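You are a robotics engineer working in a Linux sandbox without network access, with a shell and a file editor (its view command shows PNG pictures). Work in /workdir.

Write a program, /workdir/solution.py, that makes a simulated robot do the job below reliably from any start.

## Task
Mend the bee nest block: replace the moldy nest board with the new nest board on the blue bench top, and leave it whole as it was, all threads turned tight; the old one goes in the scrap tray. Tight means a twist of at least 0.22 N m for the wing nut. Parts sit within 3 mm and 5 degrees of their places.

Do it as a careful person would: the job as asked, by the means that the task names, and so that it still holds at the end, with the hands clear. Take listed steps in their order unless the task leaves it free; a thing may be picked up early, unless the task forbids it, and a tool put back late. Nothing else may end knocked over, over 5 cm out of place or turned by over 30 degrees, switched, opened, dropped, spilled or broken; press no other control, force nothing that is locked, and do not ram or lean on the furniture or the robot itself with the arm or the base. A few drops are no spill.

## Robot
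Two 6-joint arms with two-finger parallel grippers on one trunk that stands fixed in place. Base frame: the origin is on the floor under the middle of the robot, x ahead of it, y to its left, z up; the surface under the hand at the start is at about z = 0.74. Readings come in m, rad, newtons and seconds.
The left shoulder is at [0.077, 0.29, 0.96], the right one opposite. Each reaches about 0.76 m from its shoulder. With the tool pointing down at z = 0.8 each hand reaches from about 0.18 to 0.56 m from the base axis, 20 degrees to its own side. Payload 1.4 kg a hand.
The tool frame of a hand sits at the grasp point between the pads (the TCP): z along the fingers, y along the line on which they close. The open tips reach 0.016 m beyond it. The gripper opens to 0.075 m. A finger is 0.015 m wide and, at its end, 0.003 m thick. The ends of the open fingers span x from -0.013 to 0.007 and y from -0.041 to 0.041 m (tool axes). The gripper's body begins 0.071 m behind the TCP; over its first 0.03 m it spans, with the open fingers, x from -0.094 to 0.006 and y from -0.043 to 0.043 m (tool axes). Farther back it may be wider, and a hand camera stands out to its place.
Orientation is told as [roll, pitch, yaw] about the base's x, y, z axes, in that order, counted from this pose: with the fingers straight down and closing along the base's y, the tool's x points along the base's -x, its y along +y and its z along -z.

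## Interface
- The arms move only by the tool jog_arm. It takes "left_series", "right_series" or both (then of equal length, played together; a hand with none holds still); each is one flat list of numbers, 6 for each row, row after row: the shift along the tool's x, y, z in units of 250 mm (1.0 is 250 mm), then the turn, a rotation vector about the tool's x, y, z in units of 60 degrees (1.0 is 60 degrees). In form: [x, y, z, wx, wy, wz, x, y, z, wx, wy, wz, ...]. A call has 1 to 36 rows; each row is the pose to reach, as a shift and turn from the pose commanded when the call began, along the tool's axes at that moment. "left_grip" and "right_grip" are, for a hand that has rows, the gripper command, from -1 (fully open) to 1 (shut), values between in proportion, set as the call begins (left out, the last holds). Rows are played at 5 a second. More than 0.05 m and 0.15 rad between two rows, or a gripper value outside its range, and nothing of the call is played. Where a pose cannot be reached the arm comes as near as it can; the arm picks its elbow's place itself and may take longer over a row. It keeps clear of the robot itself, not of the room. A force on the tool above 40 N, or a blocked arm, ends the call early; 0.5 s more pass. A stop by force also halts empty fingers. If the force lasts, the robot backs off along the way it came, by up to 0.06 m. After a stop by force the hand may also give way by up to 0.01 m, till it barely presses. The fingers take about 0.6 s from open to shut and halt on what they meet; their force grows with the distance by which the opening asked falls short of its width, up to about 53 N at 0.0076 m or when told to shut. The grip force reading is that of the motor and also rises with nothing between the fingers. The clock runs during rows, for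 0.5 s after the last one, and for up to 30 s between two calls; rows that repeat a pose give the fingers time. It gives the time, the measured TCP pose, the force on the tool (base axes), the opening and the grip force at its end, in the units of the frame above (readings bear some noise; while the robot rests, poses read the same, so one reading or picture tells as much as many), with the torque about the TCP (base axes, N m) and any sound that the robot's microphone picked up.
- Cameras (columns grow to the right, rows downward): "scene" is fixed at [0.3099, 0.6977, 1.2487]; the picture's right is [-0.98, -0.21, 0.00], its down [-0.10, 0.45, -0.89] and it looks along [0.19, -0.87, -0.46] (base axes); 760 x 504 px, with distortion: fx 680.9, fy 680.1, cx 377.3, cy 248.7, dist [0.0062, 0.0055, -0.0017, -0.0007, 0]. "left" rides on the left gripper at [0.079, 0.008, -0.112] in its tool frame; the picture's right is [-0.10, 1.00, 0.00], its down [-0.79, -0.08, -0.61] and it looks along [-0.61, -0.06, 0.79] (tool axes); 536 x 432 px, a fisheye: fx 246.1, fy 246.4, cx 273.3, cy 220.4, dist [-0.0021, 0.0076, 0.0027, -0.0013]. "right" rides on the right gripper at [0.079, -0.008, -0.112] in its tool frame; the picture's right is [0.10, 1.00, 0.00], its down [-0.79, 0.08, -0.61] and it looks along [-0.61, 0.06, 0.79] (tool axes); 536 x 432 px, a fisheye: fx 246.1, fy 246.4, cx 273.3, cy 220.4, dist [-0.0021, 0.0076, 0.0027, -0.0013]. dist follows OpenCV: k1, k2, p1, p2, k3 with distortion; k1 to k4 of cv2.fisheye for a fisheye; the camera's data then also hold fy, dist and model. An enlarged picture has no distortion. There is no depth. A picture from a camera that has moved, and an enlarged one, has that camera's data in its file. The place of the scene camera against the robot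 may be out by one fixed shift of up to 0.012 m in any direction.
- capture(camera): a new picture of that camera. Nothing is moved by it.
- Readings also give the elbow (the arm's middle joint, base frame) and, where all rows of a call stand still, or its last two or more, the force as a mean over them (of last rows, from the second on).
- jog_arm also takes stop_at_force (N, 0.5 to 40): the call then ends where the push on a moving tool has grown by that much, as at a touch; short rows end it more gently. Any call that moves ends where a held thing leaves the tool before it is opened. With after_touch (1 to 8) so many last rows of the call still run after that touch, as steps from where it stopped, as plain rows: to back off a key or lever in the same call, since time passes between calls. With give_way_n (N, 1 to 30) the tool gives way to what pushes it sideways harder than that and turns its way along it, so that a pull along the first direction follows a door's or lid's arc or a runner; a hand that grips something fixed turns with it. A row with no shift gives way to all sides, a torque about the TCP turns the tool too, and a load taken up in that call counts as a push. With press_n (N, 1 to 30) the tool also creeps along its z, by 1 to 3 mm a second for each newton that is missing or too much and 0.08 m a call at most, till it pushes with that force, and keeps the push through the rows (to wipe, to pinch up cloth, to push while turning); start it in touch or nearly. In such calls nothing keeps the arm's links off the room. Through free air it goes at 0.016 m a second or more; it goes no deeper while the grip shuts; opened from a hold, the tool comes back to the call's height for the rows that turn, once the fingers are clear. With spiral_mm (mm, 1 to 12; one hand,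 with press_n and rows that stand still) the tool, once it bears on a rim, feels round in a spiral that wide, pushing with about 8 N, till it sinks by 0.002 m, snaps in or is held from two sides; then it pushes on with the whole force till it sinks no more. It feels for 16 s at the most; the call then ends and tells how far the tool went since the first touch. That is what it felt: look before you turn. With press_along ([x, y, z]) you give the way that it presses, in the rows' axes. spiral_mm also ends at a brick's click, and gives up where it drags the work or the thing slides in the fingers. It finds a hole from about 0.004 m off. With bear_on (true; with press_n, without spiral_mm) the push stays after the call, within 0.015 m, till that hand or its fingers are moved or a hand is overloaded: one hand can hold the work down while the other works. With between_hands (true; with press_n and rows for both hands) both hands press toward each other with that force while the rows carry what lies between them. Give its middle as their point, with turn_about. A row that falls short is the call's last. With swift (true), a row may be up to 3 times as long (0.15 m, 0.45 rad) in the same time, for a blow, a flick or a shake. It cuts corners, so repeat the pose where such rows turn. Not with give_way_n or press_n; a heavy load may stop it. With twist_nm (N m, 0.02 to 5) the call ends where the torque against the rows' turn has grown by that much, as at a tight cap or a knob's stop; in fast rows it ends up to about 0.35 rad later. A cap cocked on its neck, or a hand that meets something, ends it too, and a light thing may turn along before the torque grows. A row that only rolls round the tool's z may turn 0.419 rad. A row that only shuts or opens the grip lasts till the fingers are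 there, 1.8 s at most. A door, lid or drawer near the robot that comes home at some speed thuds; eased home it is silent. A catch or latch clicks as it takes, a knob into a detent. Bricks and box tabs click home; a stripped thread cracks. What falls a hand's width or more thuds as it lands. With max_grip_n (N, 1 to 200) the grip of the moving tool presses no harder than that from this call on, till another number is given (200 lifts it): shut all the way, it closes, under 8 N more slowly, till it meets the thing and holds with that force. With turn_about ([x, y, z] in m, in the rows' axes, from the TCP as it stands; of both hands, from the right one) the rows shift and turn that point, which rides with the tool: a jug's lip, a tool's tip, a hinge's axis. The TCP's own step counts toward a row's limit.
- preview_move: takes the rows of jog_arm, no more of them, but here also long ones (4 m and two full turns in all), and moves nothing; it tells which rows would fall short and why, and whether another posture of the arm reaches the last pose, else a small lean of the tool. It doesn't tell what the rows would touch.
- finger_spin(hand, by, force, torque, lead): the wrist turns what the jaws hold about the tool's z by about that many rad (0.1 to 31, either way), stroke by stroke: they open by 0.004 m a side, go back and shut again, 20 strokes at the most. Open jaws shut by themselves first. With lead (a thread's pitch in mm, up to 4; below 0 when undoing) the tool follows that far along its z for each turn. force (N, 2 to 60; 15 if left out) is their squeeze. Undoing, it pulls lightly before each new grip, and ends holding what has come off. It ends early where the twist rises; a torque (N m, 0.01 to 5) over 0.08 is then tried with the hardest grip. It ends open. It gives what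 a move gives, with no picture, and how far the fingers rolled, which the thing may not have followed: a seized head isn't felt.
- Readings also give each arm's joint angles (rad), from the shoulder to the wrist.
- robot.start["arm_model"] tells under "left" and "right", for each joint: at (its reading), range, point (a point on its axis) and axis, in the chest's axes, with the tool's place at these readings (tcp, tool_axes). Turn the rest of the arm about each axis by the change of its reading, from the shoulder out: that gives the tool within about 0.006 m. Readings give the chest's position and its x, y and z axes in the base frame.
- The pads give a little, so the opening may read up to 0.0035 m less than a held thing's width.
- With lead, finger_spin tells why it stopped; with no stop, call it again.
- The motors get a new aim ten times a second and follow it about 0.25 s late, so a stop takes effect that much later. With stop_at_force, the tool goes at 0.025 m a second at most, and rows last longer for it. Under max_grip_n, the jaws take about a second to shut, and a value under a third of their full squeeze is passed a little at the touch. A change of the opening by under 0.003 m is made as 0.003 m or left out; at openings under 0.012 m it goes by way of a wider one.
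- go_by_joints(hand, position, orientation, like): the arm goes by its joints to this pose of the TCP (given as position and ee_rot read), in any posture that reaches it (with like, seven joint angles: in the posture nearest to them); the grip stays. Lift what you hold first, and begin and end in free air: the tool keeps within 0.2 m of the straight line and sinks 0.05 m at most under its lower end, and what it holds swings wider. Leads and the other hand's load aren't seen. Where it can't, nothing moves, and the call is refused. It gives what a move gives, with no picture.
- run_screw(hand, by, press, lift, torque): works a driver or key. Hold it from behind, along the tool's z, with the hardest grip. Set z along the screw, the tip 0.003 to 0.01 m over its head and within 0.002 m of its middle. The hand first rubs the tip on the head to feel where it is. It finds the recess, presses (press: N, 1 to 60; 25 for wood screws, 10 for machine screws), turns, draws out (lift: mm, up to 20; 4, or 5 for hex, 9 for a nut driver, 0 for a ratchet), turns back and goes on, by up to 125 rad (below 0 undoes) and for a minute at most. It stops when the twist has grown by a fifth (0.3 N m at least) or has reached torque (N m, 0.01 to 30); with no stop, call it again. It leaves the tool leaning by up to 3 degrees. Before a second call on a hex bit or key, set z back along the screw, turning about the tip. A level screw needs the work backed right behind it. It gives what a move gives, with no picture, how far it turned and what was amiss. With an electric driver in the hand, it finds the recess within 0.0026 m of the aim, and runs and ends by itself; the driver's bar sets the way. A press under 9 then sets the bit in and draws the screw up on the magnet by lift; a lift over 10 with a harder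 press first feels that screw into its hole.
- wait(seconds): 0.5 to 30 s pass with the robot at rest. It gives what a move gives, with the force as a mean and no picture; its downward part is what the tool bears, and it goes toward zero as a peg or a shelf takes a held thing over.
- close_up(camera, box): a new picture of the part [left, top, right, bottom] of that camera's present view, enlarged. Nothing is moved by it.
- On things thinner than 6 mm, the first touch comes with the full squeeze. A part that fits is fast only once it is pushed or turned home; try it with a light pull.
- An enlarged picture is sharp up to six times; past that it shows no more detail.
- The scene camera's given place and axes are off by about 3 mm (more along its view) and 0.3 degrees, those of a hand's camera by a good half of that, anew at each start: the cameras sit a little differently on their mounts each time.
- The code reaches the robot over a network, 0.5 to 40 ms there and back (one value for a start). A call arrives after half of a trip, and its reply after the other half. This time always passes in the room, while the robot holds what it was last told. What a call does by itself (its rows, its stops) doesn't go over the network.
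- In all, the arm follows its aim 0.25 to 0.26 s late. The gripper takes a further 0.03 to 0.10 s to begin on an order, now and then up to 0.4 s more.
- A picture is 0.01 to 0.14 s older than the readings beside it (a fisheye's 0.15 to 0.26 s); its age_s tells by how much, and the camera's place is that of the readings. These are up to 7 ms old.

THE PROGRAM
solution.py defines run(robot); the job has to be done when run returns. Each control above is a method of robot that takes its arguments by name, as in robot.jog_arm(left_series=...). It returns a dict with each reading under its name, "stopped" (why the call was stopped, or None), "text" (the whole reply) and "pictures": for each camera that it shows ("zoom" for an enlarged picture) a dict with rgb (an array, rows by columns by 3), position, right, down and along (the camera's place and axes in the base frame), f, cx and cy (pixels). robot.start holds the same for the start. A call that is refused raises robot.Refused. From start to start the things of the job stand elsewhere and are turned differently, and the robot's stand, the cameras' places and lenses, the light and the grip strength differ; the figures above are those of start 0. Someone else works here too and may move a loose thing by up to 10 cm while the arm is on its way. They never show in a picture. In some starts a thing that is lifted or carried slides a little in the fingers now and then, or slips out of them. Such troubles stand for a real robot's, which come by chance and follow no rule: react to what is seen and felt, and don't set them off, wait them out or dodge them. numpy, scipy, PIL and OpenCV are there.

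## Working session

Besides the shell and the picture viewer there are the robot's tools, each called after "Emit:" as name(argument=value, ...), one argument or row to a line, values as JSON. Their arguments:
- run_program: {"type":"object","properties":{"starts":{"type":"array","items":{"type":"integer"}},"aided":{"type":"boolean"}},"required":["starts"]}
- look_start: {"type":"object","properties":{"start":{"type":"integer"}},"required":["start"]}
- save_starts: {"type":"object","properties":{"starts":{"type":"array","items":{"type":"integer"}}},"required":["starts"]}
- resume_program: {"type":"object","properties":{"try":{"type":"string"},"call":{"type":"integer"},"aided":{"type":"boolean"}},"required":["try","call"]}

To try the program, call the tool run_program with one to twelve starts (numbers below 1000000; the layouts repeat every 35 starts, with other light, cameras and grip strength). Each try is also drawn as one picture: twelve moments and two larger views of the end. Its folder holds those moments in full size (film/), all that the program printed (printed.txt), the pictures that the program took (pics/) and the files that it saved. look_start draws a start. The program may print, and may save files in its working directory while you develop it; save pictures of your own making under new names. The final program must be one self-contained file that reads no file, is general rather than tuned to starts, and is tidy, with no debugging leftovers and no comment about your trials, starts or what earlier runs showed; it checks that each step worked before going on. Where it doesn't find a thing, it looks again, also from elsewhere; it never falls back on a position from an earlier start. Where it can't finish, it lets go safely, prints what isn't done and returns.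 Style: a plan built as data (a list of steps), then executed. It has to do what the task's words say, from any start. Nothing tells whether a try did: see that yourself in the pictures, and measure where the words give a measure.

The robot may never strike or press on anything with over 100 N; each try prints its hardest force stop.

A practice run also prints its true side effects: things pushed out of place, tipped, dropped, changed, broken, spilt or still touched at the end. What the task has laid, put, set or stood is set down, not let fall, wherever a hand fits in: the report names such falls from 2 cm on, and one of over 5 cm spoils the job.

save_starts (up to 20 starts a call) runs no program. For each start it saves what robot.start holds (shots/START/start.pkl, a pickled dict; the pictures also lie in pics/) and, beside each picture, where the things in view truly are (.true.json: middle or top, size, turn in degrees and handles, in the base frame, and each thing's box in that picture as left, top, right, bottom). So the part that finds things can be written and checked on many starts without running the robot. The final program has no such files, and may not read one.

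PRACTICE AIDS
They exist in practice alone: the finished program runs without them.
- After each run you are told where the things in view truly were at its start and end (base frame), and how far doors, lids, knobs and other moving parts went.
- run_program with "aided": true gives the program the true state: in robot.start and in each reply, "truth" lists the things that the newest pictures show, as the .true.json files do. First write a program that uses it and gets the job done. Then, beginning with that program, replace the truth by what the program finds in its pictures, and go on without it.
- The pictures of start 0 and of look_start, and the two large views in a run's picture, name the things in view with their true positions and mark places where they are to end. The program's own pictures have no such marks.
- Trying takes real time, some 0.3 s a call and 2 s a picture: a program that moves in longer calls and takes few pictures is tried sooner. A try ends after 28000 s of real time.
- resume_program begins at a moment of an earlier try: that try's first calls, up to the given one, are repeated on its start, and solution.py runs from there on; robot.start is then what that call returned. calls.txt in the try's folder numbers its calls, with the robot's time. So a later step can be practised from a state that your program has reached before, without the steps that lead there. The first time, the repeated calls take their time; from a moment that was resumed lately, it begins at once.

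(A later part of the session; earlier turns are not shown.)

Emit:
run_program(
  starts=[141,142,143,144,145,146,147,148,149,150,151,173],
)

```text
start 141: the program ran to its end; ended at 1442 s after 880 calls; force stops 0; side effects: none; picture: runs/028_start141/film.png
truly, at the start (base frame, m): nest board middle [0.405, 0.085, 0.769], turned -30.0 degrees; nest board middle [0.405, 0.085, 0.784], turned -30.0 degrees; nest board middle [0.376, 0.272, 0.747], turned 116.0 degrees; nest board middle [0.405, 0.085, 0.814], turned -30.0 degrees; nest board middle [0.405, 0.085, 0.829], turned -30.0 degrees; roof board middle [0.405, 0.085, 0.845], turned -30.0 degrees; wing nut middle [0.376, 0.035, 0.862], turned -30.0 degrees; wing nut middle [0.434, 0.135, 0.862], turned -30.0 degrees; moldy nest board middle [0.405, 0.085, 0.799], turned -30.0 degrees; scrap tray top [0.394, -0.133, 0.744], turned -94.0 degrees; nest block foot middle [0.405, 0.085, 0.804], turned -30.0 degrees; scrap tray middle [0.394, -0.133, 0.751], turned -94.0 degrees; escape cone middle [0.27, -0.35, 0.766], turned -90.0 degrees; escape cone middle [0.27, -0.42, 0.766], turned -90.0 degrees
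truly, at the end (base frame, m): nest board middle [0.407, 0.088, 0.769], turned -30.0 degrees; nest board middle [0.407, 0.088, 0.784], turned -30.0 degrees; nest board middle [0.407, 0.089, 0.799], turned 150.0 degrees; nest board middle [0.407, 0.089, 0.814], turned -30.0 degrees; nest board middle [0.407, 0.088, 0.829], turned -30.0 degrees; roof board middle [0.406, 0.088, 0.844], turned -30.0 degrees; wing nut middle [0.378, 0.038, 0.862], turned 24.0 degrees; wing nut middle [0.435, 0.139, 0.862], turned 42.0 degrees; moldy nest board middle [0.393, -0.135, 0.751], turned -94.0 degrees; scrap tray top [0.394, -0.133, 0.744], turned -94.0 degrees; escape cone middle [0.27, -0.42, 0.766], turned -90.0 degrees; escape cone middle [0.27, -0.35, 0.766], turned -90.0 degrees; short batten middle [0.457, -0.43, 0.749], turned 0.0 degrees; short batten middle [0.457, -0.377, 0.749], turned 0.0 degrees; mini hive roof middle [0.32, 0.7, 0.755], turned -90.0 degrees; frame feeder middle [0.5, 0.582, 0.795], turned -90.0 degrees
done: find the things on the bench
done: tell which board is moldy
done: bring the block within easy reach
done: take off wing nut 1
done: take off wing nut 2
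done: lay the roof aside
done: lay nest board 5 aside
done: lay nest board 4 aside
done: put the moldy board in the scrap tray
done: put the new nest board on the block
done: put nest board 4 on the block
done: put nest board 5 on the block
done: put the roof on the block
done: screw wing nut 1 on
done: screw wing nut 2 on
done: tighten wing nut 1
done: tighten wing nut 2
done: check that wing nut 1 is still tight
done: check that wing nut 2 is still tight
done: put the block back in its place
done: look the block over
done: take the hands away
The nest block is mended.

start 142: the program ran to its end; ended at 1354 s after 818 calls; force stops 0; side effects: none; picture: runs/028_start142/film.png
truly, at the start (base frame, m): nest board middle [0.405, 0.085, 0.769], turned -30.0 degrees; nest board middle [0.405, 0.085, 0.784], turned -30.0 degrees; nest board middle [0.393, 0.307, 0.747], turned 68.0 degrees; nest board middle [0.405, 0.085, 0.814], turned -30.0 degrees; nest board middle [0.405, 0.085, 0.829], turned -30.0 degrees; roof board middle [0.405, 0.085, 0.845], turned -30.0 degrees; wing nut middle [0.376, 0.035, 0.862], turned -30.0 degrees; wing nut middle [0.434, 0.135, 0.862], turned -30.0 degrees; moldy nest board middle [0.405, 0.085, 0.799], turned -30.0 degrees; scrap tray top [0.46, -0.147, 0.744], turned -108.0 degrees; nest block foot middle [0.405, 0.085, 0.804], turned -30.0 degrees; scrap tray middle [0.46, -0.147, 0.751], turned -108.0 degrees; escape cone middle [0.27, -0.35, 0.766], turned -90.0 degrees; escape cone middle [0.27, -0.42, 0.766], turned -90.0 degrees; frame feeder middle [0.5, 0.582, 0.795], turned -90.0 degrees
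truly, at the end (base frame, m): nest board middle [0.406, 0.087, 0.769], turned -29.0 degrees; nest board middle [0.406, 0.087, 0.784], turned -29.0 degrees; nest board middle [0.406, 0.087, 0.799], turned -29.0 degrees; nest board middle [0.406, 0.087, 0.814], turned -29.0 degrees; nest board middle [0.406, 0.087, 0.829], turned -29.0 degrees; roof board middle [0.406, 0.087, 0.844], turned -29.0 degrees; wing nut middle [0.377, 0.036, 0.862], turned 28.0 degrees; wing nut middle [0.434, 0.137, 0.862], turned 54.0 degrees; moldy nest board middle [0.462, -0.15, 0.751], turned -108.0 degrees; scrap tray top [0.46, -0.147, 0.744], turned -108.0 degrees; escape cone middle [0.27, -0.42, 0.766], turned -90.0 degrees; escape cone middle [0.27, -0.35, 0.766], turned -90.0 degrees; short batten middle [0.457, -0.43, 0.749], turned 0.0 degrees; short batten middle [0.457, -0.377, 0.749], turned 0.0 degrees; frame feeder middle [0.5, 0.582, 0.795], turned -90.0 degrees; mini hive roof middle [0.32, 0.7, 0.755], turned -90.0 degrees
done: find the things on the bench
done: tell which board is moldy
done: bring the block within easy reach
done: take off wing nut 1
done: take off wing nut 2
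done: lay the roof aside
trying to lay nest board 5 aside: the left arm stopped short: stopped in row 5 (left hand): the held thing left the tool; the commanded pose is now the measured one
done: lay nest board 5 aside
done: lay nest board 4 aside
done: put the moldy board in the scrap tray
done: put the new nest board on the block
done: put nest board 4 on the block
done: put nest board 5 on the block
done: put the roof on the block
done: screw wing nut 1 on
done: screw wing nut 2 on
done: tighten wing nut 1
done: tighten wing nut 2
done: check that wing nut 1 is still tight
done: check that wing nut 2 is still tight
done: put the block back in its place
done: look the block over
done: take the hands away
The nest block is mended.

start 143: the program ran to its end; ended at 1378 s after 835 calls; force stops 0; side effects: none; picture: runs/028_start143/film.png
truly, at the start (base frame, m): nest board middle [0.455, 0.135, 0.769], turned -30.0 degrees; nest board middle [0.455, 0.135, 0.784], turned -30.0 degrees; nest board middle [0.436, 0.335, 0.747], turned 127.0 degrees; nest board middle [0.455, 0.135, 0.814], turned -30.0 degrees; nest board middle [0.455, 0.135, 0.829], turned -30.0 degrees; roof board middle [0.455, 0.135, 0.845], turned -30.0 degrees; wing nut middle [0.426, 0.085, 0.862], turned -30.0 degrees; wing nut middle [0.484, 0.185, 0.862], turned -30.0 degrees; moldy nest board middle [0.455, 0.135, 0.799], turned -30.0 degrees; scrap tray top [0.484, -0.138, 0.744], turned -92.0 degrees; nest block foot middle [0.455, 0.135, 0.804], turned -30.0 degrees; scrap tray middle [0.484, -0.138, 0.751], turned -92.0 degrees; escape cone middle [0.32, -0.3, 0.766], turned -90.0 degrees; escape cone middle [0.32, -0.37, 0.766], turned -90.0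 degrees
truly, at the end (base frame, m): nest board middle [0.457, 0.136, 0.769], turned -30.0 degrees; nest board middle [0.457, 0.136, 0.784], turned -30.0 degrees; nest board middle [0.456, 0.137, 0.799], turned 150.0 degrees; nest board middle [0.456, 0.137, 0.814], turned -30.0 degrees; nest board middle [0.456, 0.137, 0.829], turned -30.0 degrees; roof board middle [0.457, 0.137, 0.844], turned -30.0 degrees; wing nut middle [0.427, 0.086, 0.862], turned 32.0 degrees; wing nut middle [0.485, 0.187, 0.862], turned 60.0 degrees; moldy nest board middle [0.481, -0.141, 0.751], turned -92.0 degrees; scrap tray top [0.484, -0.138, 0.744], turned -92.0 degrees; escape cone middle [0.32, -0.37, 0.766], turned -90.0 degrees; escape cone middle [0.32, -0.3, 0.766], turned -90.0 degrees; long batten middle [0.297, -0.685, 0.749], turned -90.0 degrees; short batten middle [0.507, -0.38, 0.749], turned 0.0 degrees; long batten middle [0.35, -0.685, 0.749], turned -90.0 degrees; short batten middle [0.507, -0.327, 0.749], turned 0.0 degrees
done: find the things on the bench
done: tell which board is moldy
done: bring the block within easy reach
done: take off wing nut 1
done: take off wing nut 2
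done: lay the roof aside
done: lay nest board 5 aside
done: lay nest board 4 aside
done: put the moldy board in the scrap tray
done: put the new nest board on the block
done: put nest board 4 on the block
done: put nest board 5 on the block
done: put the roof on the block
done: screw wing nut 1 on
done: screw wing nut 2 on
done: tighten wing nut 1
done: tighten wing nut 2
done: check that wing nut 1 is still tight
done: check that wing nut 2 is still tight
done: put the block back in its place
done: look the block over
done: take the hands away
The nest block is mended.

start 144: the program ran to its end; ended at 1368 s after 837 calls; force stops 0; side effects: none; picture: runs/028_start144/film.png
truly, at the start (base frame, m): nest board middle [0.405, -0.065, 0.769], turned -30.0 degrees; nest board middle [0.405, -0.065, 0.784], turned -30.0 degrees; nest board middle [0.436, 0.206, 0.747], turned -149.0 degrees; nest board middle [0.405, -0.065, 0.814], turned -30.0 degrees; nest board middle [0.405, -0.065, 0.829], turned -30.0 degrees; roof board middle [0.405, -0.065, 0.845], turned -30.0 degrees; wing nut middle [0.376, -0.115, 0.862], turned -30.0 degrees; wing nut middle [0.434, -0.015, 0.862], turned -30.0 degrees; moldy nest board middle [0.405, -0.065, 0.799], turned -30.0 degrees; scrap tray top [0.424, -0.326, 0.744], turned -100.0 degrees; scrap tray middle [0.424, -0.326, 0.751], turned -100.0 degrees; nest block foot middle [0.405, -0.065, 0.804], turned -30.0 degrees; escape cone middle [0.27, -0.5, 0.766], turned -90.0 degrees; short batten middle [0.457, -0.527, 0.749], turned 0.0 degrees; escape cone middle [0.27, -0.57, 0.766], turned -90.0 degrees
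truly, at the end (base frame, m): nest board middle [0.406, -0.067, 0.769], turned -30.0 degrees; nest board middle [0.406, -0.067, 0.784], turned -30.0 degrees; nest board middle [0.406, -0.067, 0.799], turned 150.0 degrees; nest board middle [0.407, -0.067, 0.814], turned -30.0 degrees; nest board middle [0.406, -0.067, 0.829], turned -30.0 degrees; roof board middle [0.406, -0.067, 0.844], turned -30.0 degrees; wing nut middle [0.377, -0.117, 0.862], turned 99.0 degrees; wing nut middle [0.435, -0.016, 0.862], turned -75.0 degrees; moldy nest board middle [0.426, -0.327, 0.751], turned -100.0 degrees; scrap tray top [0.424, -0.326, 0.744], turned -100.0 degrees; escape cone middle [0.27, -0.5, 0.766], turned -90.0 degrees; escape cone middle [0.27, -0.57, 0.766], turned -90.0 degrees; mini hive roof middle [0.32, 0.55, 0.755], turned -90.0 degrees; scrap tray middle [0.424, -0.326, 0.751], turned -100.0 degrees; mini frame middle [0.5, 0.477, 0.795], turned -90.0 degrees; frame feeder middle [0.5, 0.432, 0.795], turned -90.0 degrees
done: find the things on the bench
done: tell which board is moldy
done: bring the block within easy reach
done: take off wing nut 1
done: take off wing nut 2
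done: lay the roof aside
done: lay nest board 5 aside
done: lay nest board 4 aside
done: put the moldy board in the scrap tray
done: put the new nest board on the block
done: put nest board 4 on the block
done: put nest board 5 on the block
done: put the roof on the block
done: screw wing nut 1 on
done: screw wing nut 2 on
done: tighten wing nut 1
done: tighten wing nut 2
done: check that wing nut 1 is still tight
done: check that wing nut 2 is still tight
done: put the block back in its place
done: look the block over
done: take the hands away
The nest block is mended.

start 145: the program ran to its end; ended at 1466 s after 901 calls; force stops 0; side effects: none; picture: runs/028_start145/film.png
truly, at the start (base frame, m): nest board middle [0.505, 0.085, 0.769], turned -30.0 degrees; nest board middle [0.505, 0.085, 0.784], turned -30.0 degrees; nest board middle [0.509, 0.301, 0.747], turned 117.0 degrees; nest board middle [0.505, 0.085, 0.814], turned -30.0 degrees; nest board middle [0.505, 0.085, 0.829], turned -30.0 degrees; roof board middle [0.505, 0.085, 0.845], turned -30.0 degrees; wing nut middle [0.476, 0.035, 0.862], turned -30.0 degrees; wing nut middle [0.534, 0.135, 0.862], turned -30.0 degrees; moldy nest board middle [0.505, 0.085, 0.799], turned -30.0 degrees; scrap tray top [0.454, -0.112, 0.744], turned -95.0 degrees; scrap tray middle [0.454, -0.112, 0.751], turned -95.0 degrees; nest block foot middle [0.505, 0.085, 0.804], turned -30.0 degrees; escape cone middle [0.37, -0.35, 0.766], turned -90.0 degrees
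truly, at the end (base frame, m): nest board middle [0.505, 0.086, 0.769], turned -30.0 degrees; nest board middle [0.505, 0.086, 0.784], turned -30.0 degrees; nest board middle [0.505, 0.087, 0.799], turned 150.0 degrees; nest board middle [0.505, 0.087, 0.814], turned -30.0 degrees; nest board middle [0.505, 0.087, 0.829], turned -30.0 degrees; roof board middle [0.505, 0.087, 0.844], turned -30.0 degrees; wing nut middle [0.475, 0.036, 0.862], turned 27.0 degrees; wing nut middle [0.533, 0.137, 0.862], turned 52.0 degrees; moldy nest board middle [0.451, -0.112, 0.751], turned -105.0 degrees; scrap tray top [0.454, -0.112, 0.744], turned -95.0 degrees; escape cone middle [0.37, -0.42, 0.766], turned -90.0 degrees; escape cone middle [0.37, -0.35, 0.766], turned -90.0 degrees; long batten middle [0.347, -0.735, 0.749], turned -90.0 degrees; mini hive roof middle [0.42, 0.7, 0.755], turned -90.0 degrees; short batten middle [0.557, -0.43, 0.749], turned 0.0 degrees; short batten middle [0.557, -0.377, 0.749], turned 0.0 degrees
done: find the things on the bench
done: tell which board is moldy
done: bring the block within easy reach
done: take off wing nut 1
done: take off wing nut 2
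done: lay the roof aside
done: lay nest board 5 aside
done: lay nest board 4 aside
done: put the moldy board in the scrap tray
done: put the new nest board on the block
done: put nest board 4 on the block
done: put nest board 5 on the block
done: put the roof on the block
done: screw wing nut 1 on
done: screw wing nut 2 on
done: tighten wing nut 1
done: tighten wing nut 2
done: check that wing nut 1 is still tight
done: check that wing nut 2 is still tight
done: put the block back in its place
done: look the block over
done: take the hands away
The nest block is mended.

start 146: the program ran to its end; ended at 1372 s after 849 calls; force stops 0; side effects: none; picture: runs/028_start146/film.png
truly, at the start (base frame, m): nest board middle [0.405, -0.065, 0.769], turned -30.0 degrees; nest board middle [0.405, -0.065, 0.784], turned -30.0 degrees; nest board middle [0.458, 0.15, 0.747], turned 21.0 degrees; nest board middle [0.405, -0.065, 0.814], turned -30.0 degrees; nest board middle [0.405, -0.065, 0.829], turned -30.0 degrees; roof board middle [0.405, -0.065, 0.845], turned -30.0 degrees; wing nut middle [0.376, -0.115, 0.862], turned -30.0 degrees; wing nut middle [0.434, -0.015, 0.862], turned -30.0 degrees; moldy nest board middle [0.405, -0.065, 0.799], turned -30.0 degrees; scrap tray top [0.401, -0.327, 0.744], turned -92.0 degrees; nest block foot middle [0.405, -0.065, 0.804], turned -30.0 degrees; scrap tray middle [0.401, -0.327, 0.751], turned -92.0 degrees; escape cone middle [0.27, -0.5, 0.766], turned -90.0 degrees
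truly, at the end (base frame, m): nest board middle [0.403, -0.067, 0.769], turned -30.0 degrees; nest board middle [0.403, -0.067, 0.784], turned -30.0 degrees; nest board middle [0.403, -0.067, 0.799], turned -30.0 degrees; nest board middle [0.404, -0.067, 0.814], turned -30.0 degrees; nest board middle [0.404, -0.067, 0.829], turned -30.0 degrees; roof board middle [0.404, -0.067, 0.844], turned -30.0 degrees; wing nut middle [0.374, -0.117, 0.862], turned 97.0 degrees; wing nut middle [0.433, -0.017, 0.862], turned -70.0 degrees; moldy nest board middle [0.4, -0.327, 0.751], turned -92.0 degrees; scrap tray top [0.401, -0.327, 0.744], turned -92.0 degrees; escape cone middle [0.27, -0.5, 0.766], turned -90.0 degrees; escape cone middle [0.27, -0.57, 0.766], turned -90.0 degrees; mini hive roof middle [0.32, 0.55, 0.755], turned -90.0 degrees; scrap tray middle [0.401, -0.327, 0.751], turned -92.0 degrees; mini frame middle [0.5, 0.477, 0.795], turned -90.0 degrees; frame feeder middle [0.5, 0.432, 0.795], turned -90.0 degrees
done: find the things on the bench
done: tell which board is moldy
done: bring the block within easy reach
done: take off wing nut 1
done: take off wing nut 2
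done: lay the roof aside
done: lay nest board 5 aside
done: lay nest board 4 aside
trying to put the moldy board in the scrap tray: the right arm stopped short: stopped in row 5 (right hand): the held thing left the tool; the commanded pose is now the measured one
done: put the moldy board in the scrap tray
done: put the new nest board on the block
done: put nest board 4 on the block
done: put nest board 5 on the block
done: put the roof on the block
done: screw wing nut 1 on
done: screw wing nut 2 on
done: tighten wing nut 1
done: tighten wing nut 2
done: check that wing nut 1 is still tight
done: check that wing nut 2 is still tight
done: put the block back in its place
done: look the block over
done: take the hands away
The nest block is mended.

start 147: the program ran to its end; ended at 1469 s after 909 calls; force stops 0; side effects: none; picture: runs/028_start147/film.png
truly, at the start (base frame, m): nest board middle [0.405, -0.015, 0.769], turned -30.0 degrees; nest board middle [0.405, -0.015, 0.784], turned -30.0 degrees; nest board middle [0.419, 0.199, 0.747], turned 138.0 degrees; nest board middle [0.405, -0.015, 0.814], turned -30.0 degrees; nest board middle [0.405, -0.015, 0.829], turned -30.0 degrees; roof board middle [0.405, -0.015, 0.845], turned -30.0 degrees; wing nut middle [0.376, -0.065, 0.862], turned -30.0 degrees; wing nut middle [0.434, 0.035, 0.862], turned -30.0 degrees; moldy nest board middle [0.405, -0.015, 0.799], turned -30.0 degrees; scrap tray top [0.355, -0.292, 0.744], turned -77.0 degrees; scrap tray middle [0.355, -0.292, 0.751], turned -77.0 degrees; nest block foot middle [0.405, -0.015, 0.804], turned -30.0 degrees; escape cone middle [0.27, -0.45, 0.766], turned -90.0 degrees; escape cone middle [0.27, -0.52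, 0.766], turned -90.0 degrees; leaflet middle [0.667, 0.062, 0.873], turned -99.0 degrees; short batten middle [0.457, -0.477, 0.749], turned 0.0 degrees
truly, at the end (base frame, m): nest board middle [0.409, -0.016, 0.769], turned -30.0 degrees; nest board middle [0.409, -0.016, 0.784], turned -30.0 degrees; nest board middle [0.409, -0.015, 0.799], turned 150.0 degrees; nest board middle [0.409, -0.015, 0.814], turned -30.0 degrees; nest board middle [0.409, -0.015, 0.829], turned -30.0 degrees; roof board middle [0.409, -0.015, 0.844], turned -30.0 degrees; wing nut middle [0.38, -0.066, 0.862], turned 102.0 degrees; wing nut middle [0.438, 0.035, 0.862], turned -136.0 degrees; moldy nest board middle [0.354, -0.294, 0.751], turned -77.0 degrees; scrap tray top [0.355, -0.292, 0.744], turned -77.0 degrees; escape cone middle [0.27, -0.45, 0.766], turned -90.0 degrees; escape cone middle [0.27, -0.52, 0.766], turned -90.0 degrees; scrap tray middle [0.355, -0.292, 0.751], turned -77.0 degrees; mini hive roof middle [0.32, 0.6, 0.755], turned -90.0 degrees; frame feeder middle [0.5, 0.482, 0.795], turned -90.0 degrees; short batten middle [0.457, -0.477, 0.749], turned 0.0 degrees
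done: find the things on the bench
done: tell which board is moldy
done: bring the block within easy reach
done: take off wing nut 1
done: take off wing nut 2
done: lay the roof aside
done: lay nest board 5 aside
done: lay nest board 4 aside
done: put the moldy board in the scrap tray
done: put the new nest board on the block
done: put nest board 4 on the block
done: put nest board 5 on the block
done: put the roof on the block
done: screw wing nut 1 on
done: screw wing nut 2 on
done: tighten wing nut 1
done: tighten wing nut 2
done: check that wing nut 1 is still tight
done: check that wing nut 2 is still tight
done: put the block back in its place
done: look the block over
done: take the hands away
The nest block is mended.

start 148: the program ran to its end; ended at 1397 s after 833 calls; force stops 0; side effects: none; picture: runs/028_start148/film.png
truly, at the start (base frame, m): nest board middle [0.405, 0.035, 0.769], turned -30.0 degrees; nest board middle [0.405, 0.035, 0.784], turned -30.0 degrees; nest board middle [0.349, 0.294, 0.747], turned 95.0 degrees; nest board middle [0.405, 0.035, 0.814], turned -30.0 degrees; nest board middle [0.405, 0.035, 0.829], turned -30.0 degrees; roof board middle [0.405, 0.035, 0.845], turned -30.0 degrees; wing nut middle [0.376, -0.015, 0.862], turned -30.0 degrees; wing nut middle [0.434, 0.085, 0.862], turned -30.0 degrees; moldy nest board middle [0.405, 0.035, 0.799], turned -30.0 degrees; scrap tray top [0.439, -0.235, 0.744], turned -97.0 degrees; nest block foot middle [0.405, 0.035, 0.804], turned -30.0 degrees; scrap tray middle [0.439, -0.235, 0.751], turned -97.0 degrees; escape cone middle [0.27, -0.4, 0.766], turned -90.0 degrees
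truly, at the end (base frame, m): nest board middle [0.408, 0.038, 0.769], turned -30.0 degrees; nest board middle [0.408, 0.038, 0.784], turned -30.0 degrees; nest board middle [0.408, 0.038, 0.799], turned 150.0 degrees; nest board middle [0.407, 0.038, 0.814], turned -30.0 degrees; nest board middle [0.408, 0.037, 0.829], turned -30.0 degrees; roof board middle [0.407, 0.037, 0.844], turned -30.0 degrees; wing nut middle [0.379, -0.013, 0.862], turned 110.0 degrees; wing nut middle [0.436, 0.088, 0.862], turned 21.0 degrees; moldy nest board middle [0.44, -0.237, 0.751], turned -97.0 degrees; scrap tray top [0.439, -0.235, 0.744], turned -97.0 degrees; escape cone middle [0.27, -0.4, 0.766], turned -90.0 degrees; escape cone middle [0.27, -0.47, 0.766], turned -90.0 degrees; short batten middle [0.457, -0.427, 0.749], turned 0.0 degrees; short batten middle [0.457, -0.48, 0.749], turned 0.0 degrees; mini hive roof middle [0.32, 0.65, 0.755], turned -90.0 degrees; scrap tray middle [0.439, -0.235, 0.751], turned -97.0 degrees
done: find the things on the bench
done: tell which board is moldy
done: bring the block within easy reach
done: take off wing nut 1
done: take off wing nut 2
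done: lay the roof aside
done: lay nest board 5 aside
done: lay nest board 4 aside
done: put the moldy board in the scrap tray
trying to put the new nest board on the block: the new nest board is not where it was
done: put the new nest board on the block
done: put nest board 4 on the block
done: put nest board 5 on the block
done: put the roof on the block
done: screw wing nut 1 on
done: screw wing nut 2 on
done: tighten wing nut 1
done: tighten wing nut 2
done: check that wing nut 1 is still tight
done: check that wing nut 2 is still tight
done: put the block back in its place
done: look the block over
done: take the hands away
The nest block is mended.

start 149: the program ran to its end; ended at 1336 s after 796 calls; force stops 0; side effects: none; picture: runs/028_start149/film.png
truly, at the start (base frame, m): nest board middle [0.455, 0.085, 0.769], turned -30.0 degrees; nest board middle [0.455, 0.085, 0.784], turned -30.0 degrees; nest board middle [0.486, 0.276, 0.747], turned 116.0 degrees; nest board middle [0.455, 0.085, 0.814], turned -30.0 degrees; nest board middle [0.455, 0.085, 0.829], turned -30.0 degrees; roof board middle [0.455, 0.085, 0.845], turned -30.0 degrees; wing nut middle [0.426, 0.035, 0.862], turned -30.0 degrees; wing nut middle [0.484, 0.135, 0.862], turned -30.0 degrees; moldy nest board middle [0.455, 0.085, 0.799], turned -30.0 degrees; scrap tray top [0.422, -0.178, 0.744], turned -86.0 degrees; nest block foot middle [0.455, 0.085, 0.804], turned -30.0 degrees; scrap tray middle [0.422, -0.178, 0.751], turned -86.0 degrees; escape cone middle [0.32, -0.35, 0.766], turned -90.0 degrees; escape cone middle [0.32, -0.42, 0.766], turned -90.0 degrees
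truly, at the end (base frame, m): nest board middle [0.455, 0.087, 0.769], turned -30.0 degrees; nest board middle [0.455, 0.087, 0.784], turned -30.0 degrees; nest board middle [0.455, 0.087, 0.799], turned 150.0 degrees; nest board middle [0.455, 0.087, 0.814], turned -30.0 degrees; nest board middle [0.455, 0.087, 0.829], turned -30.0 degrees; roof board middle [0.455, 0.086, 0.844], turned -30.0 degrees; wing nut middle [0.427, 0.036, 0.862], turned -142.0 degrees; wing nut middle [0.484, 0.137, 0.862], turned 59.0 degrees; moldy nest board middle [0.42, -0.179, 0.751], turned -86.0 degrees; scrap tray top [0.422, -0.178, 0.744], turned -86.0 degrees; escape cone middle [0.32, -0.42, 0.766], turned -90.0 degrees; escape cone middle [0.32, -0.35, 0.766], turned -90.0 degrees; short batten middle [0.507, -0.43, 0.749], turned 0.0 degrees; short batten middle [0.507, -0.377, 0.749], turned 0.0 degrees; long batten middle [0.297, -0.735, 0.749], turned -90.0 degrees; mini hive roof middle [0.37, 0.7, 0.755], turned -90.0 degrees
done: find the things on the bench
done: tell which board is moldy
done: bring the block within easy reach
done: take off wing nut 1
done: take off wing nut 2
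done: lay the roof aside
done: lay nest board 5 aside
done: lay nest board 4 aside
done: put the moldy board in the scrap tray
done: put the new nest board on the block
done: put nest board 4 on the block
done: put nest board 5 on the block
done: put the roof on the block
done: screw wing nut 1 on
done: screw wing nut 2 on
done: tighten wing nut 1
done: tighten wing nut 2
done: check that wing nut 1 is still tight
done: check that wing nut 2 is still tight
done: put the block back in its place
done: look the block over
done: take the hands away
The nest block is mended.

start 150: the program ran to its end; ended at 1334 s after 810 calls; force stops 0; side effects: none; picture: runs/028_start150/film.png
truly, at the start (base frame, m): nest board middle [0.455, -0.065, 0.769], turned -30.0 degrees; nest board middle [0.455, -0.065, 0.784], turned -30.0 degrees; nest board middle [0.459, 0.123, 0.747], turned -101.0 degrees; nest board middle [0.455, -0.065, 0.814], turned -30.0 degrees; nest board middle [0.455, -0.065, 0.829], turned -30.0 degrees; roof board middle [0.455, -0.065, 0.845], turned -30.0 degrees; wing nut middle [0.426, -0.115, 0.862], turned -30.0 degrees; wing nut middle [0.484, -0.015, 0.862], turned -30.0 degrees; moldy nest board middle [0.455, -0.065, 0.799], turned -30.0 degrees; scrap tray top [0.463, -0.318, 0.744], turned -110.0 degrees; scrap tray middle [0.463, -0.318, 0.751], turned -110.0 degrees; nest block foot middle [0.455, -0.065, 0.804], turned -30.0 degrees; escape cone middle [0.32, -0.5, 0.766], turned -90.0 degrees; escape cone middle [0.32, -0.57, 0.766], turned -90.0 degrees; short batten middle [0.507, -0.527, 0.749], turned 0.0 degrees
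truly, at the end (base frame, m): nest board middle [0.453, -0.066, 0.769], turned -30.0 degrees; nest board middle [0.453, -0.066, 0.784], turned -30.0 degrees; nest board middle [0.453, -0.067, 0.799], turned 150.0 degrees; nest board middle [0.453, -0.067, 0.814], turned -30.0 degrees; nest board middle [0.453, -0.067, 0.829], turned -30.0 degrees; roof board middle [0.453, -0.066, 0.844], turned -30.0 degrees; wing nut middle [0.424, -0.117, 0.862], turned 104.0 degrees; wing nut middle [0.482, -0.016, 0.862], turned 109.0 degrees; moldy nest board middle [0.464, -0.319, 0.751], turned -110.0 degrees; scrap tray top [0.463, -0.318, 0.744], turned -110.0 degrees; escape cone middle [0.32, -0.5, 0.766], turned -90.0 degrees; escape cone middle [0.32, -0.57, 0.766], turned -90.0 degrees; mini hive roof middle [0.37, 0.55, 0.755], turned -90.0 degrees; scrap tray middle [0.463, -0.318, 0.751], turned -110.0 degrees; short batten middle [0.507, -0.527, 0.749], turned 0.0 degrees; mini frame middle [0.55, 0.477, 0.795], turned -90.0 degrees
done: find the things on the bench
done: tell which board is moldy
done: bring the block within easy reach
done: take off wing nut 1
done: take off wing nut 2
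done: lay the roof aside
done: lay nest board 5 aside
done: lay nest board 4 aside
done: put the moldy board in the scrap tray
done: put the new nest board on the block
done: put nest board 4 on the block
done: put nest board 5 on the block
done: put the roof on the block
done: screw wing nut 1 on
done: screw wing nut 2 on
done: tighten wing nut 1
done: tighten wing nut 2
done: check that wing nut 1 is still tight
done: check that wing nut 2 is still tight
done: put the block back in its place
done: look the block over
done: take the hands away
The nest block is mended.

start 151: the program ran to its end; ended at 1423 s after 880 calls; force stops 0; side effects: none; picture: runs/028_start151/film.png
truly, at the start (base frame, m): nest board middle [0.405, 0.035, 0.769], turned -30.0 degrees; nest board middle [0.405, 0.035, 0.784], turned -30.0 degrees; nest board middle [0.317, 0.278, 0.747], turned -7.0 degrees; nest board middle [0.405, 0.035, 0.814], turned -30.0 degrees; nest board middle [0.405, 0.035, 0.829], turned -30.0 degrees; roof board middle [0.405, 0.035, 0.845], turned -30.0 degrees; wing nut middle [0.376, -0.015, 0.862], turned -30.0 degrees; wing nut middle [0.434, 0.085, 0.862], turned -30.0 degrees; moldy nest board middle [0.405, 0.035, 0.799], turned -30.0 degrees; scrap tray top [0.351, -0.242, 0.744], turned -79.0 degrees; nest block foot middle [0.405, 0.035, 0.804], turned -30.0 degrees; scrap tray middle [0.351, -0.242, 0.751], turned -79.0 degrees; escape cone middle [0.27, -0.4, 0.766], turned -90.0 degrees; escape cone middle [0.27, -0.47, 0.766], turned -90.0 degrees; short batten middle [0.457, -0.427, 0.749], turned 0.0 degrees
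truly, at the end (base frame, m): nest board middle [0.405, 0.036, 0.769], turned -30.0 degrees; nest board middle [0.405, 0.036, 0.784], turned -30.0 degrees; nest board middle [0.405, 0.036, 0.799], turned -30.0 degrees; nest board middle [0.405, 0.036, 0.814], turned -30.0 degrees; nest board middle [0.405, 0.036, 0.829], turned -30.0 degrees; roof board middle [0.405, 0.036, 0.844], turned -30.0 degrees; wing nut middle [0.377, -0.015, 0.862], turned -78.0 degrees; wing nut middle [0.434, 0.086, 0.862], turned 34.0 degrees; moldy nest board middle [0.351, -0.241, 0.751], turned -79.0 degrees; scrap tray top [0.351, -0.242, 0.744], turned -79.0 degrees; escape cone middle [0.27, -0.4, 0.766], turned -90.0 degrees; escape cone middle [0.27, -0.47, 0.766], turned -90.0 degrees; scrap tray middle [0.351, -0.242, 0.751], turned -79.0 degrees; short batten middle [0.457, -0.427, 0.749], turned 0.0 degrees; mini hive roof middle [0.32, 0.65, 0.755], turned -90.0 degrees; short batten middle [0.457, -0.48, 0.749], turned 0.0 degrees
done: find the things on the bench
done: tell which board is moldy
done: bring the block within easy reach
done: take off wing nut 1
done: take off wing nut 2
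done: lay the roof aside
done: lay nest board 5 aside
done: lay nest board 4 aside
done: put the moldy board in the scrap tray
done: put the new nest board on the block
done: put nest board 4 on the block
done: put nest board 5 on the block
done: put the roof on the block
done: screw wing nut 1 on
done: screw wing nut 2 on
done: tighten wing nut 1
done: tighten wing nut 2
done: check that wing nut 1 is still tight
done: check that wing nut 2 is still tight
done: put the block back in its place
done: look the block over
done: take the hands away
The nest block is mended.

start 173: the program ran to its end; ended at 1314 s after 804 calls; force stops 0; side effects: none; picture: runs/028_start173/film.png
truly, at the start (base frame, m): nest board middle [0.455, 0.085, 0.769], turned -30.0 degrees; nest board middle [0.455, 0.085, 0.784], turned -30.0 degrees; nest board middle [0.519, 0.395, 0.747], turned -173.0 degrees; nest board middle [0.455, 0.085, 0.814], turned -30.0 degrees; nest board middle [0.455, 0.085, 0.829], turned -30.0 degrees; roof board middle [0.455, 0.085, 0.845], turned -30.0 degrees; wing nut middle [0.426, 0.035, 0.862], turned -30.0 degrees; wing nut middle [0.484, 0.135, 0.862], turned -30.0 degrees; moldy nest board middle [0.455, 0.085, 0.799], turned -30.0 degrees; scrap tray top [0.428, -0.175, 0.744], turned -106.0 degrees; nest block foot middle [0.455, 0.085, 0.804], turned -30.0 degrees; scrap tray middle [0.428, -0.175, 0.751], turned -106.0 degrees; escape cone middle [0.32, -0.35, 0.766], turned -90.0 degrees
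truly, at the end (base frame, m): nest board middle [0.455, 0.088, 0.769], turned -30.0 degrees; nest board middle [0.455, 0.088, 0.784], turned -30.0 degrees; nest board middle [0.455, 0.088, 0.799], turned 150.0 degrees; nest board middle [0.455, 0.088, 0.814], turned -30.0 degrees; nest board middle [0.454, 0.088, 0.829], turned -30.0 degrees; roof board middle [0.455, 0.087, 0.844], turned -30.0 degrees; wing nut middle [0.426, 0.038, 0.862], turned 26.0 degrees; wing nut middle [0.485, 0.138, 0.862], turned 48.0 degrees; moldy nest board middle [0.426, -0.177, 0.751], turned -106.0 degrees; scrap tray top [0.428, -0.175, 0.744], turned -106.0 degrees; escape cone middle [0.32, -0.42, 0.766], turned -90.0 degrees; escape cone middle [0.32, -0.35, 0.766], turned -90.0 degrees; short batten middle [0.507, -0.43, 0.749], turned 0.0 degrees; short batten middle [0.507, -0.377, 0.749], turned 0.0 degrees; scrap tray middle [0.428, -0.175, 0.751], turned -106.0 degrees; long batten middle [0.297, -0.735, 0.749], turned -90.0 degrees
done: find the things on the bench
done: tell which board is moldy
done: bring the block within easy reach
done: take off wing nut 1
done: take off wing nut 2
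done: lay the roof aside
done: lay nest board 5 aside
done: lay nest board 4 aside
done: put the moldy board in the scrap tray
done: put the new nest board on the block
done: put nest board 4 on the block
done: put nest board 5 on the block
done: put the roof on the block
done: screw wing nut 1 on
done: screw wing nut 2 on
done: tighten wing nut 1
done: tighten wing nut 2
done: check that wing nut 1 is still tight
done: check that wing nut 2 is still tight
done: put the block back in its place
done: look the block over
done: take the hands away
The nest block is mended.
```

View /workdir/runs/028_start147/film.png

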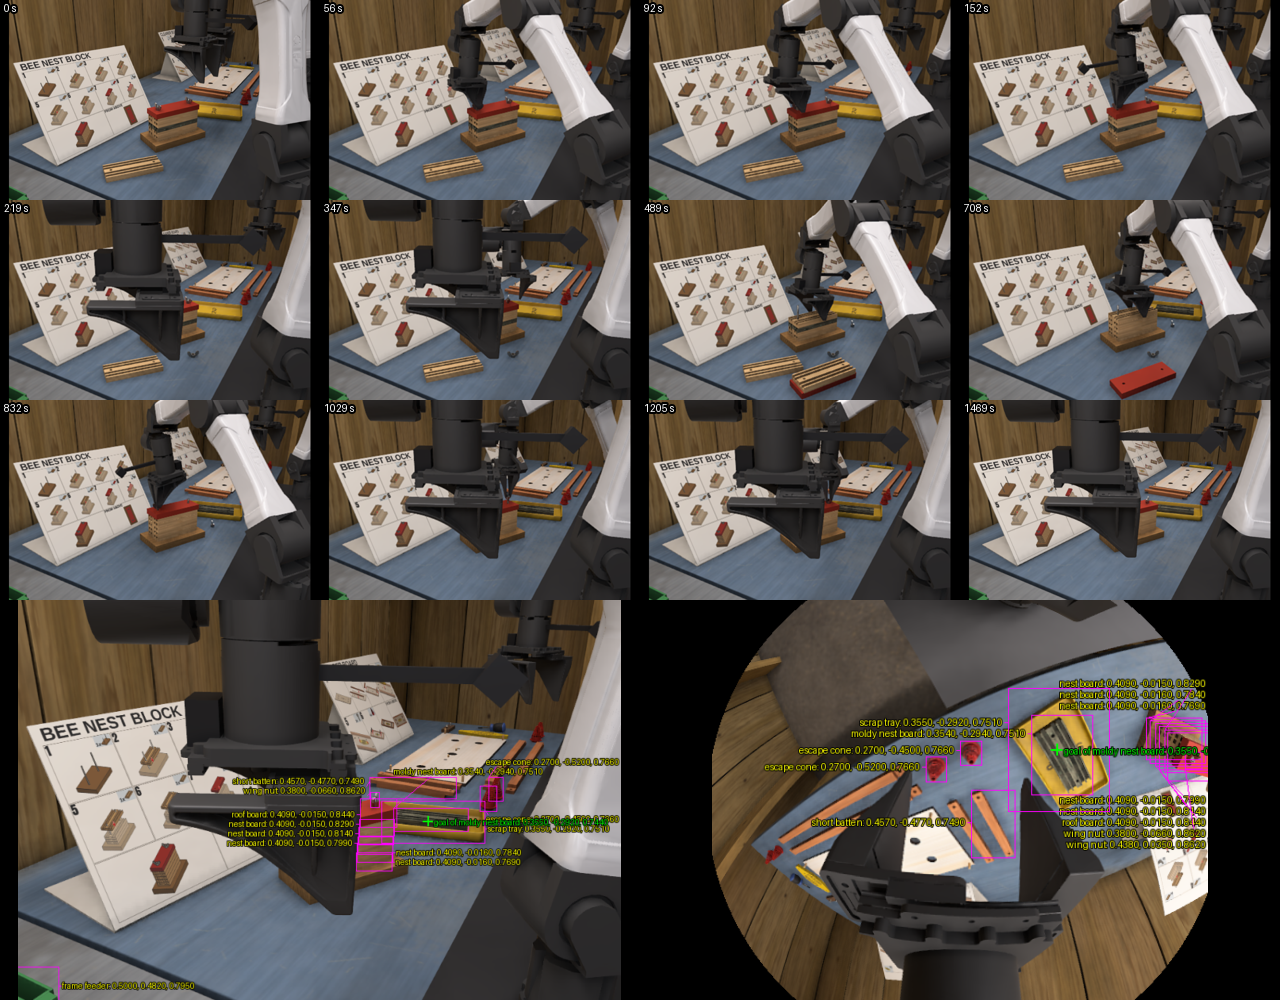

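```bash
cd /workdir/dev && cp /workdir/solution.py solution_12of12.py && wc -l src/*.py && cat src/i_job.py
```

```text
  271 src/a_geom.py
  144 src/b_vision.py
   74 src/c_chain.py
  271 src/d_arm.py
  115 src/e_bench.py
  318 src/f_scene.py
  210 src/g_plan.py
  392 src/h_hands.py
  247 src/i_job.py
 2042 total


# ---------------------------------------------------------------- the job

LOOKOUTS = [(0.3, 0.17, 0), (0.27, 0.34, 20), (0.33, 0.06, -22), (0.36, 0.25, 0), (0.2, 0.14, -15)]  # m, m, degrees
TRAY_SPOTS = [(0, 0), (12, 0), (-12, 0), (0, 10), (0, -10), (10, 10), (-10, 10), (10, -10), (-10, -10)]  # mm, degrees
ATTEMPTS = 12


class Job(Hands):
    """The steps of the plan. Each can be run again after a trouble, and goes on from where things are."""

    def __init__(self, robot):
        super().__init__(robot)
        self.moldy = None
        self.home = Place(self.belief, np.eye(4))

    def look_from(self, arm, lookout):
        x, y, yaw = lookout
        self.open_hand(arm)
        self.travel(arm, hand_over(level(x, y * arm.sign, 0.99, yaw * DEG * arm.sign), 17 * DEG))
        return self.look_round(arm)

    def survey(self):
        """Find every thing and the free room on the bench, from more lookouts if need be."""
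        shots = []
        for lookouts in (LOOKOUTS[:2], LOOKOUTS[2:]):
            if not shots or self.lost() or not all(arm.calibrated for arm in self.arms):
                shots += [(arm, self.look_from(arm, lookout)) for arm in self.arms for lookout in lookouts]
        self.check_found()
        self.map = Map([arm.view(*shot) for arm, shot in shots], self.standing())

    def check_found(self):
        if self.lost():
            raise Trouble("cannot find " + " or ".join(thing.name for thing in self.lost()))

    def dark_board(self):
        """The board in the block whose side is far darker than the others, if there is one."""
        for lookout in LOOKOUTS:
            for arm in self.arms[::-1]:
                self.look_from(arm, lookout)
                eye = inv(self.block.pose()) @ arm.camera()
                if abs(eye[1, 3]) > 0.1 and self.locate(arm, self.foot, 1 * MM, demand=LENIENT):
                    shades = self.shades(arm)
                    return self.layers[shades.argmin()] if np.diff(np.sort(shades))[0] > 0.4 else None
        raise Trouble("cannot see the side of the block")

    def find_moldy(self):
        self.moldy = self.dark_board()
        if self.moldy is None:
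            raise Trouble("no board looks moldy")
        self.moldy.name, self.moldy.hue, self.new.seat = "the moldy board", None, self.moldy.seat
        self.belief.copy(self.block.index, self.home.index)

    def bring_block_near(self):
        goal = self.best_work_pose()
        if distance(goal, self.block.pose()) > 5 * MM:
            self.shift_block(Place(self.belief, goal))

    def is_at_rest(self, part):
        return part.base is not self.block and part.base not in self.arms and part.manner() == part.kind

    def is_on_bench(self, part):
        return self.is_at_rest(part) and self.height_of(part) < 2 * MM

    def take_off_nut(self, nut):
        wrench = Wrench(self, nut)
        if nut.base is self.block:
            wrench.unscrew()
        self.stand_up(nut)
        if not self.is_on_bench(nut):
            self.lay_down(nut, wrench.ways_to_hold())

    def lay_aside(self, layer, support):
        """Move a layer from the rods onto the one that was laid aside before it, or else to a free spot."""
        on_top = support and raised(support.pose(), support.size[2])
        if self.is_on_bench(layer) or support and self.is_at_rest(layer) and distance(layer.pose(), on_top) < 15 * MM:
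            return
        merit, arm, grasp, target = self.best_transfer(layer, both_ways(on_top), support.base) if support else NO_WAY
        if merit < 0.1:
            return self.lay_down(layer, self.ways_onward(layer, (self.block.pose() @ layer.seat)[None], self.block))
        self.take(arm, layer, grasp)
        self.set_down(layer, target)

    def in_tray(self, board):
        return self.is_at_rest(board) and self.height_of(board) < 10 * MM and self.tray.is_under(board.corners())

    def scrap(self, board):
        if self.in_tray(board):
            return
        spots = both_ways(np.array([level(x * MM, 0, TRAY_FLOOR, yaw * DEG) for x, yaw in TRAY_SPOTS]))
        target = self.bring(board, self.tray.pose() @ spots, self.tray.base)
        arm, spot = board.base, inv(self.tray.pose()) @ target
        self.travel(arm, raised(target, 70 * MM) @ inv(board.offset))
        self.look(arm, self.tray, 3 * MM)
        self.set_down(board, self.tray.pose() @ spot)
        if not self.in_tray(board):
            raise Trouble(f"{board.name} is not in the tray")

    def is_seated(self, layer):
        return layer.base is self.block and abs(self.height_of(layer) - layer.seat[2, 3]) < 3 * MM

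    def put_on(self, layer):
        if self.is_seated(layer):
            return
        seat = self.block.pose() @ layer.seat
        target = self.bring(layer, both_ways(seat) if layer is self.new else seat[None], self.block)
        arm = layer.base
        self.thread(layer, target, layer.seat[2, 3])
        if self.height_of(layer) - layer.seat[2, 3] > 3 * MM:
            raise Trouble(f"{layer.name} is not down on its seat")
        arm.relax()
        arm.grip(FULL_OPENING)
        layer.attach(self.block, layer.seat)
        self.withdraw(arm, self.headroom(seat, self.block))
        self.look(arm, self.foot)

    def fetch_nut(self, wrench):
        """Get a loose nut into the hand that is to turn it, by way of the other hand if need be."""
        nut, arm, ways = wrench.nut, wrench.arm, wrench.ways_to_hold()

        def merits():
            return self.merit(nut.pose()[None], ways[0], nut.base)[self.arms.index(arm), :, 0]

        self.stand_up(nut)
        if nut.base is arm and abs(tilt_of(nut.offset) - tilt_of(wrench.grasp)) < 3 * DEG:
            return
        if nut.base in self.arms or merits().max() < 0.1:
            self.lay_down(nut, ways)
        self.take(arm, nut, ways[0][merits().argmax()])

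    def screw_on(self, nut):
        wrench = Wrench(self, nut)
        if nut.base is self.block:
            wrench.come(TIGHTEN)
        else:
            self.fetch_nut(wrench)
            wrench.start_thread()
        wrench.run_down()
        wrench.leave()

    def tighten(self, nut):
        wrench = Wrench(self, nut)
        wrench.come(TIGHTEN)
        wrench.tighten()
        wrench.leave()

    def return_block(self):
        for _ in range(3):
            if np.abs(carry(self.block.pose(), box(FOOT)) - carry(self.home.pose(), box(FOOT))).max() < 2.5 * MM:
                return
            self.shift_block(self.home)
        if distance(self.block.pose(), self.home.pose()) > 15 * MM:
            raise Trouble("the block is not back in its place")

    def inspect(self):
        if self.dark_board():
            raise Trouble("there is still a dark board in the block")

    def free_hand(self, arm):
        """Take a hand up from whatever it was at, with its part if it still has it and that comes along."""
        arm.relax()
        part = self.held(arm)
        if part and self.in_fingers(part) and self.is_over_rods(part) and self.height_of(part) < ROD_TOP:
            try:
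                self.glide(part, ROD_TOP + 3 * MM)
            except Trouble:
                self.lose(part)
        elif part and not self.in_fingers(part):
            self.lose(part)
        if not self.held(arm):
            self.open_hand(arm)
        if arm.pose()[2, 3] < 0.92:
            self.withdraw(arm, 0.92 - arm.pose()[2, 3])

    def recover(self):
        """After a trouble: free the hands, and find what is not where it was."""
        for arm in self.arms:
            self.free_hand(arm)
        free = sorted((arm for arm in self.arms if not self.held(arm)), key=lambda arm: arm.pose()[2, 3])
        self.block.loosen(2 * MM)
        if self.lost():
            self.look_round(free[0])
        for lookouts, arm in itertools.product((LOOKOUTS[:2], LOOKOUTS[2:]), free) if self.map else ():
            for lookout in lookouts:
                if self.lost():
                    self.look_from(arm, lookout)
        if self.map:
            self.check_found()

    def stand_clear(self):
        """Put down whatever is still held, and take both hands away."""
        for arm in self.arms:
            self.free_hand(arm)
        for arm in self.arms:
            if self.held(arm):
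                self.lay_down(self.held(arm))
            self.park(arm)


def first_steps(job):
    return [("find the things on the bench", job.survey),
            ("tell which board is moldy", job.find_moldy)]


def repair_steps(job):
    above = job.layers[:job.layers.index(job.moldy):-1]
    return [("bring the block within easy reach", job.bring_block_near),
            *[(f"take off {nut.name}", job.take_off_nut, nut) for nut in job.nuts],
            *[(f"lay {layer.name} aside", job.lay_aside, layer, support)
              for layer, support in zip(above, [None, *above])],
            ("put the moldy board in the scrap tray", job.scrap, job.moldy),
            *[(f"put {layer.name} on the block", job.put_on, layer) for layer in [job.new, *above[::-1]]],
            *[(f"screw {nut.name} on", job.screw_on, nut) for nut in job.nuts],
            *[(f"tighten {nut.name}", job.tighten, nut) for nut in job.nuts],
            *[(f"check that {nut.name} is still tight", job.tighten, nut) for nut in job.nuts],
            ("put the block back in its place", job.return_block),
            ("look the block over", job.inspect)]


def last_steps(job):
    return [("take the hands away", job.stand_clear)]


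def execute(job, plan):
    """Run the steps in their order, each until it has worked; tells whether all of them did."""
    for k, (what, action, *things) in enumerate(plan):
        for attempt in range(ATTEMPTS):
            try:
                if attempt and action != job.stand_clear:
                    job.recover()
                action(*things)
                print("done:", what)
                break
            except Exception as trouble:
                print(f"trying to {what}: {trouble}")
        else:
            print("not done:", "; ".join(step[0] for step in plan[k:]))
            return False
    return True


def run(robot):
    job = Job(robot)
    mended = execute(job, first_steps(job)) and execute(job, repair_steps(job))
    execute(job, last_steps(job))
    print("The nest block is mended." if mended else "The nest block is not mended.")
```

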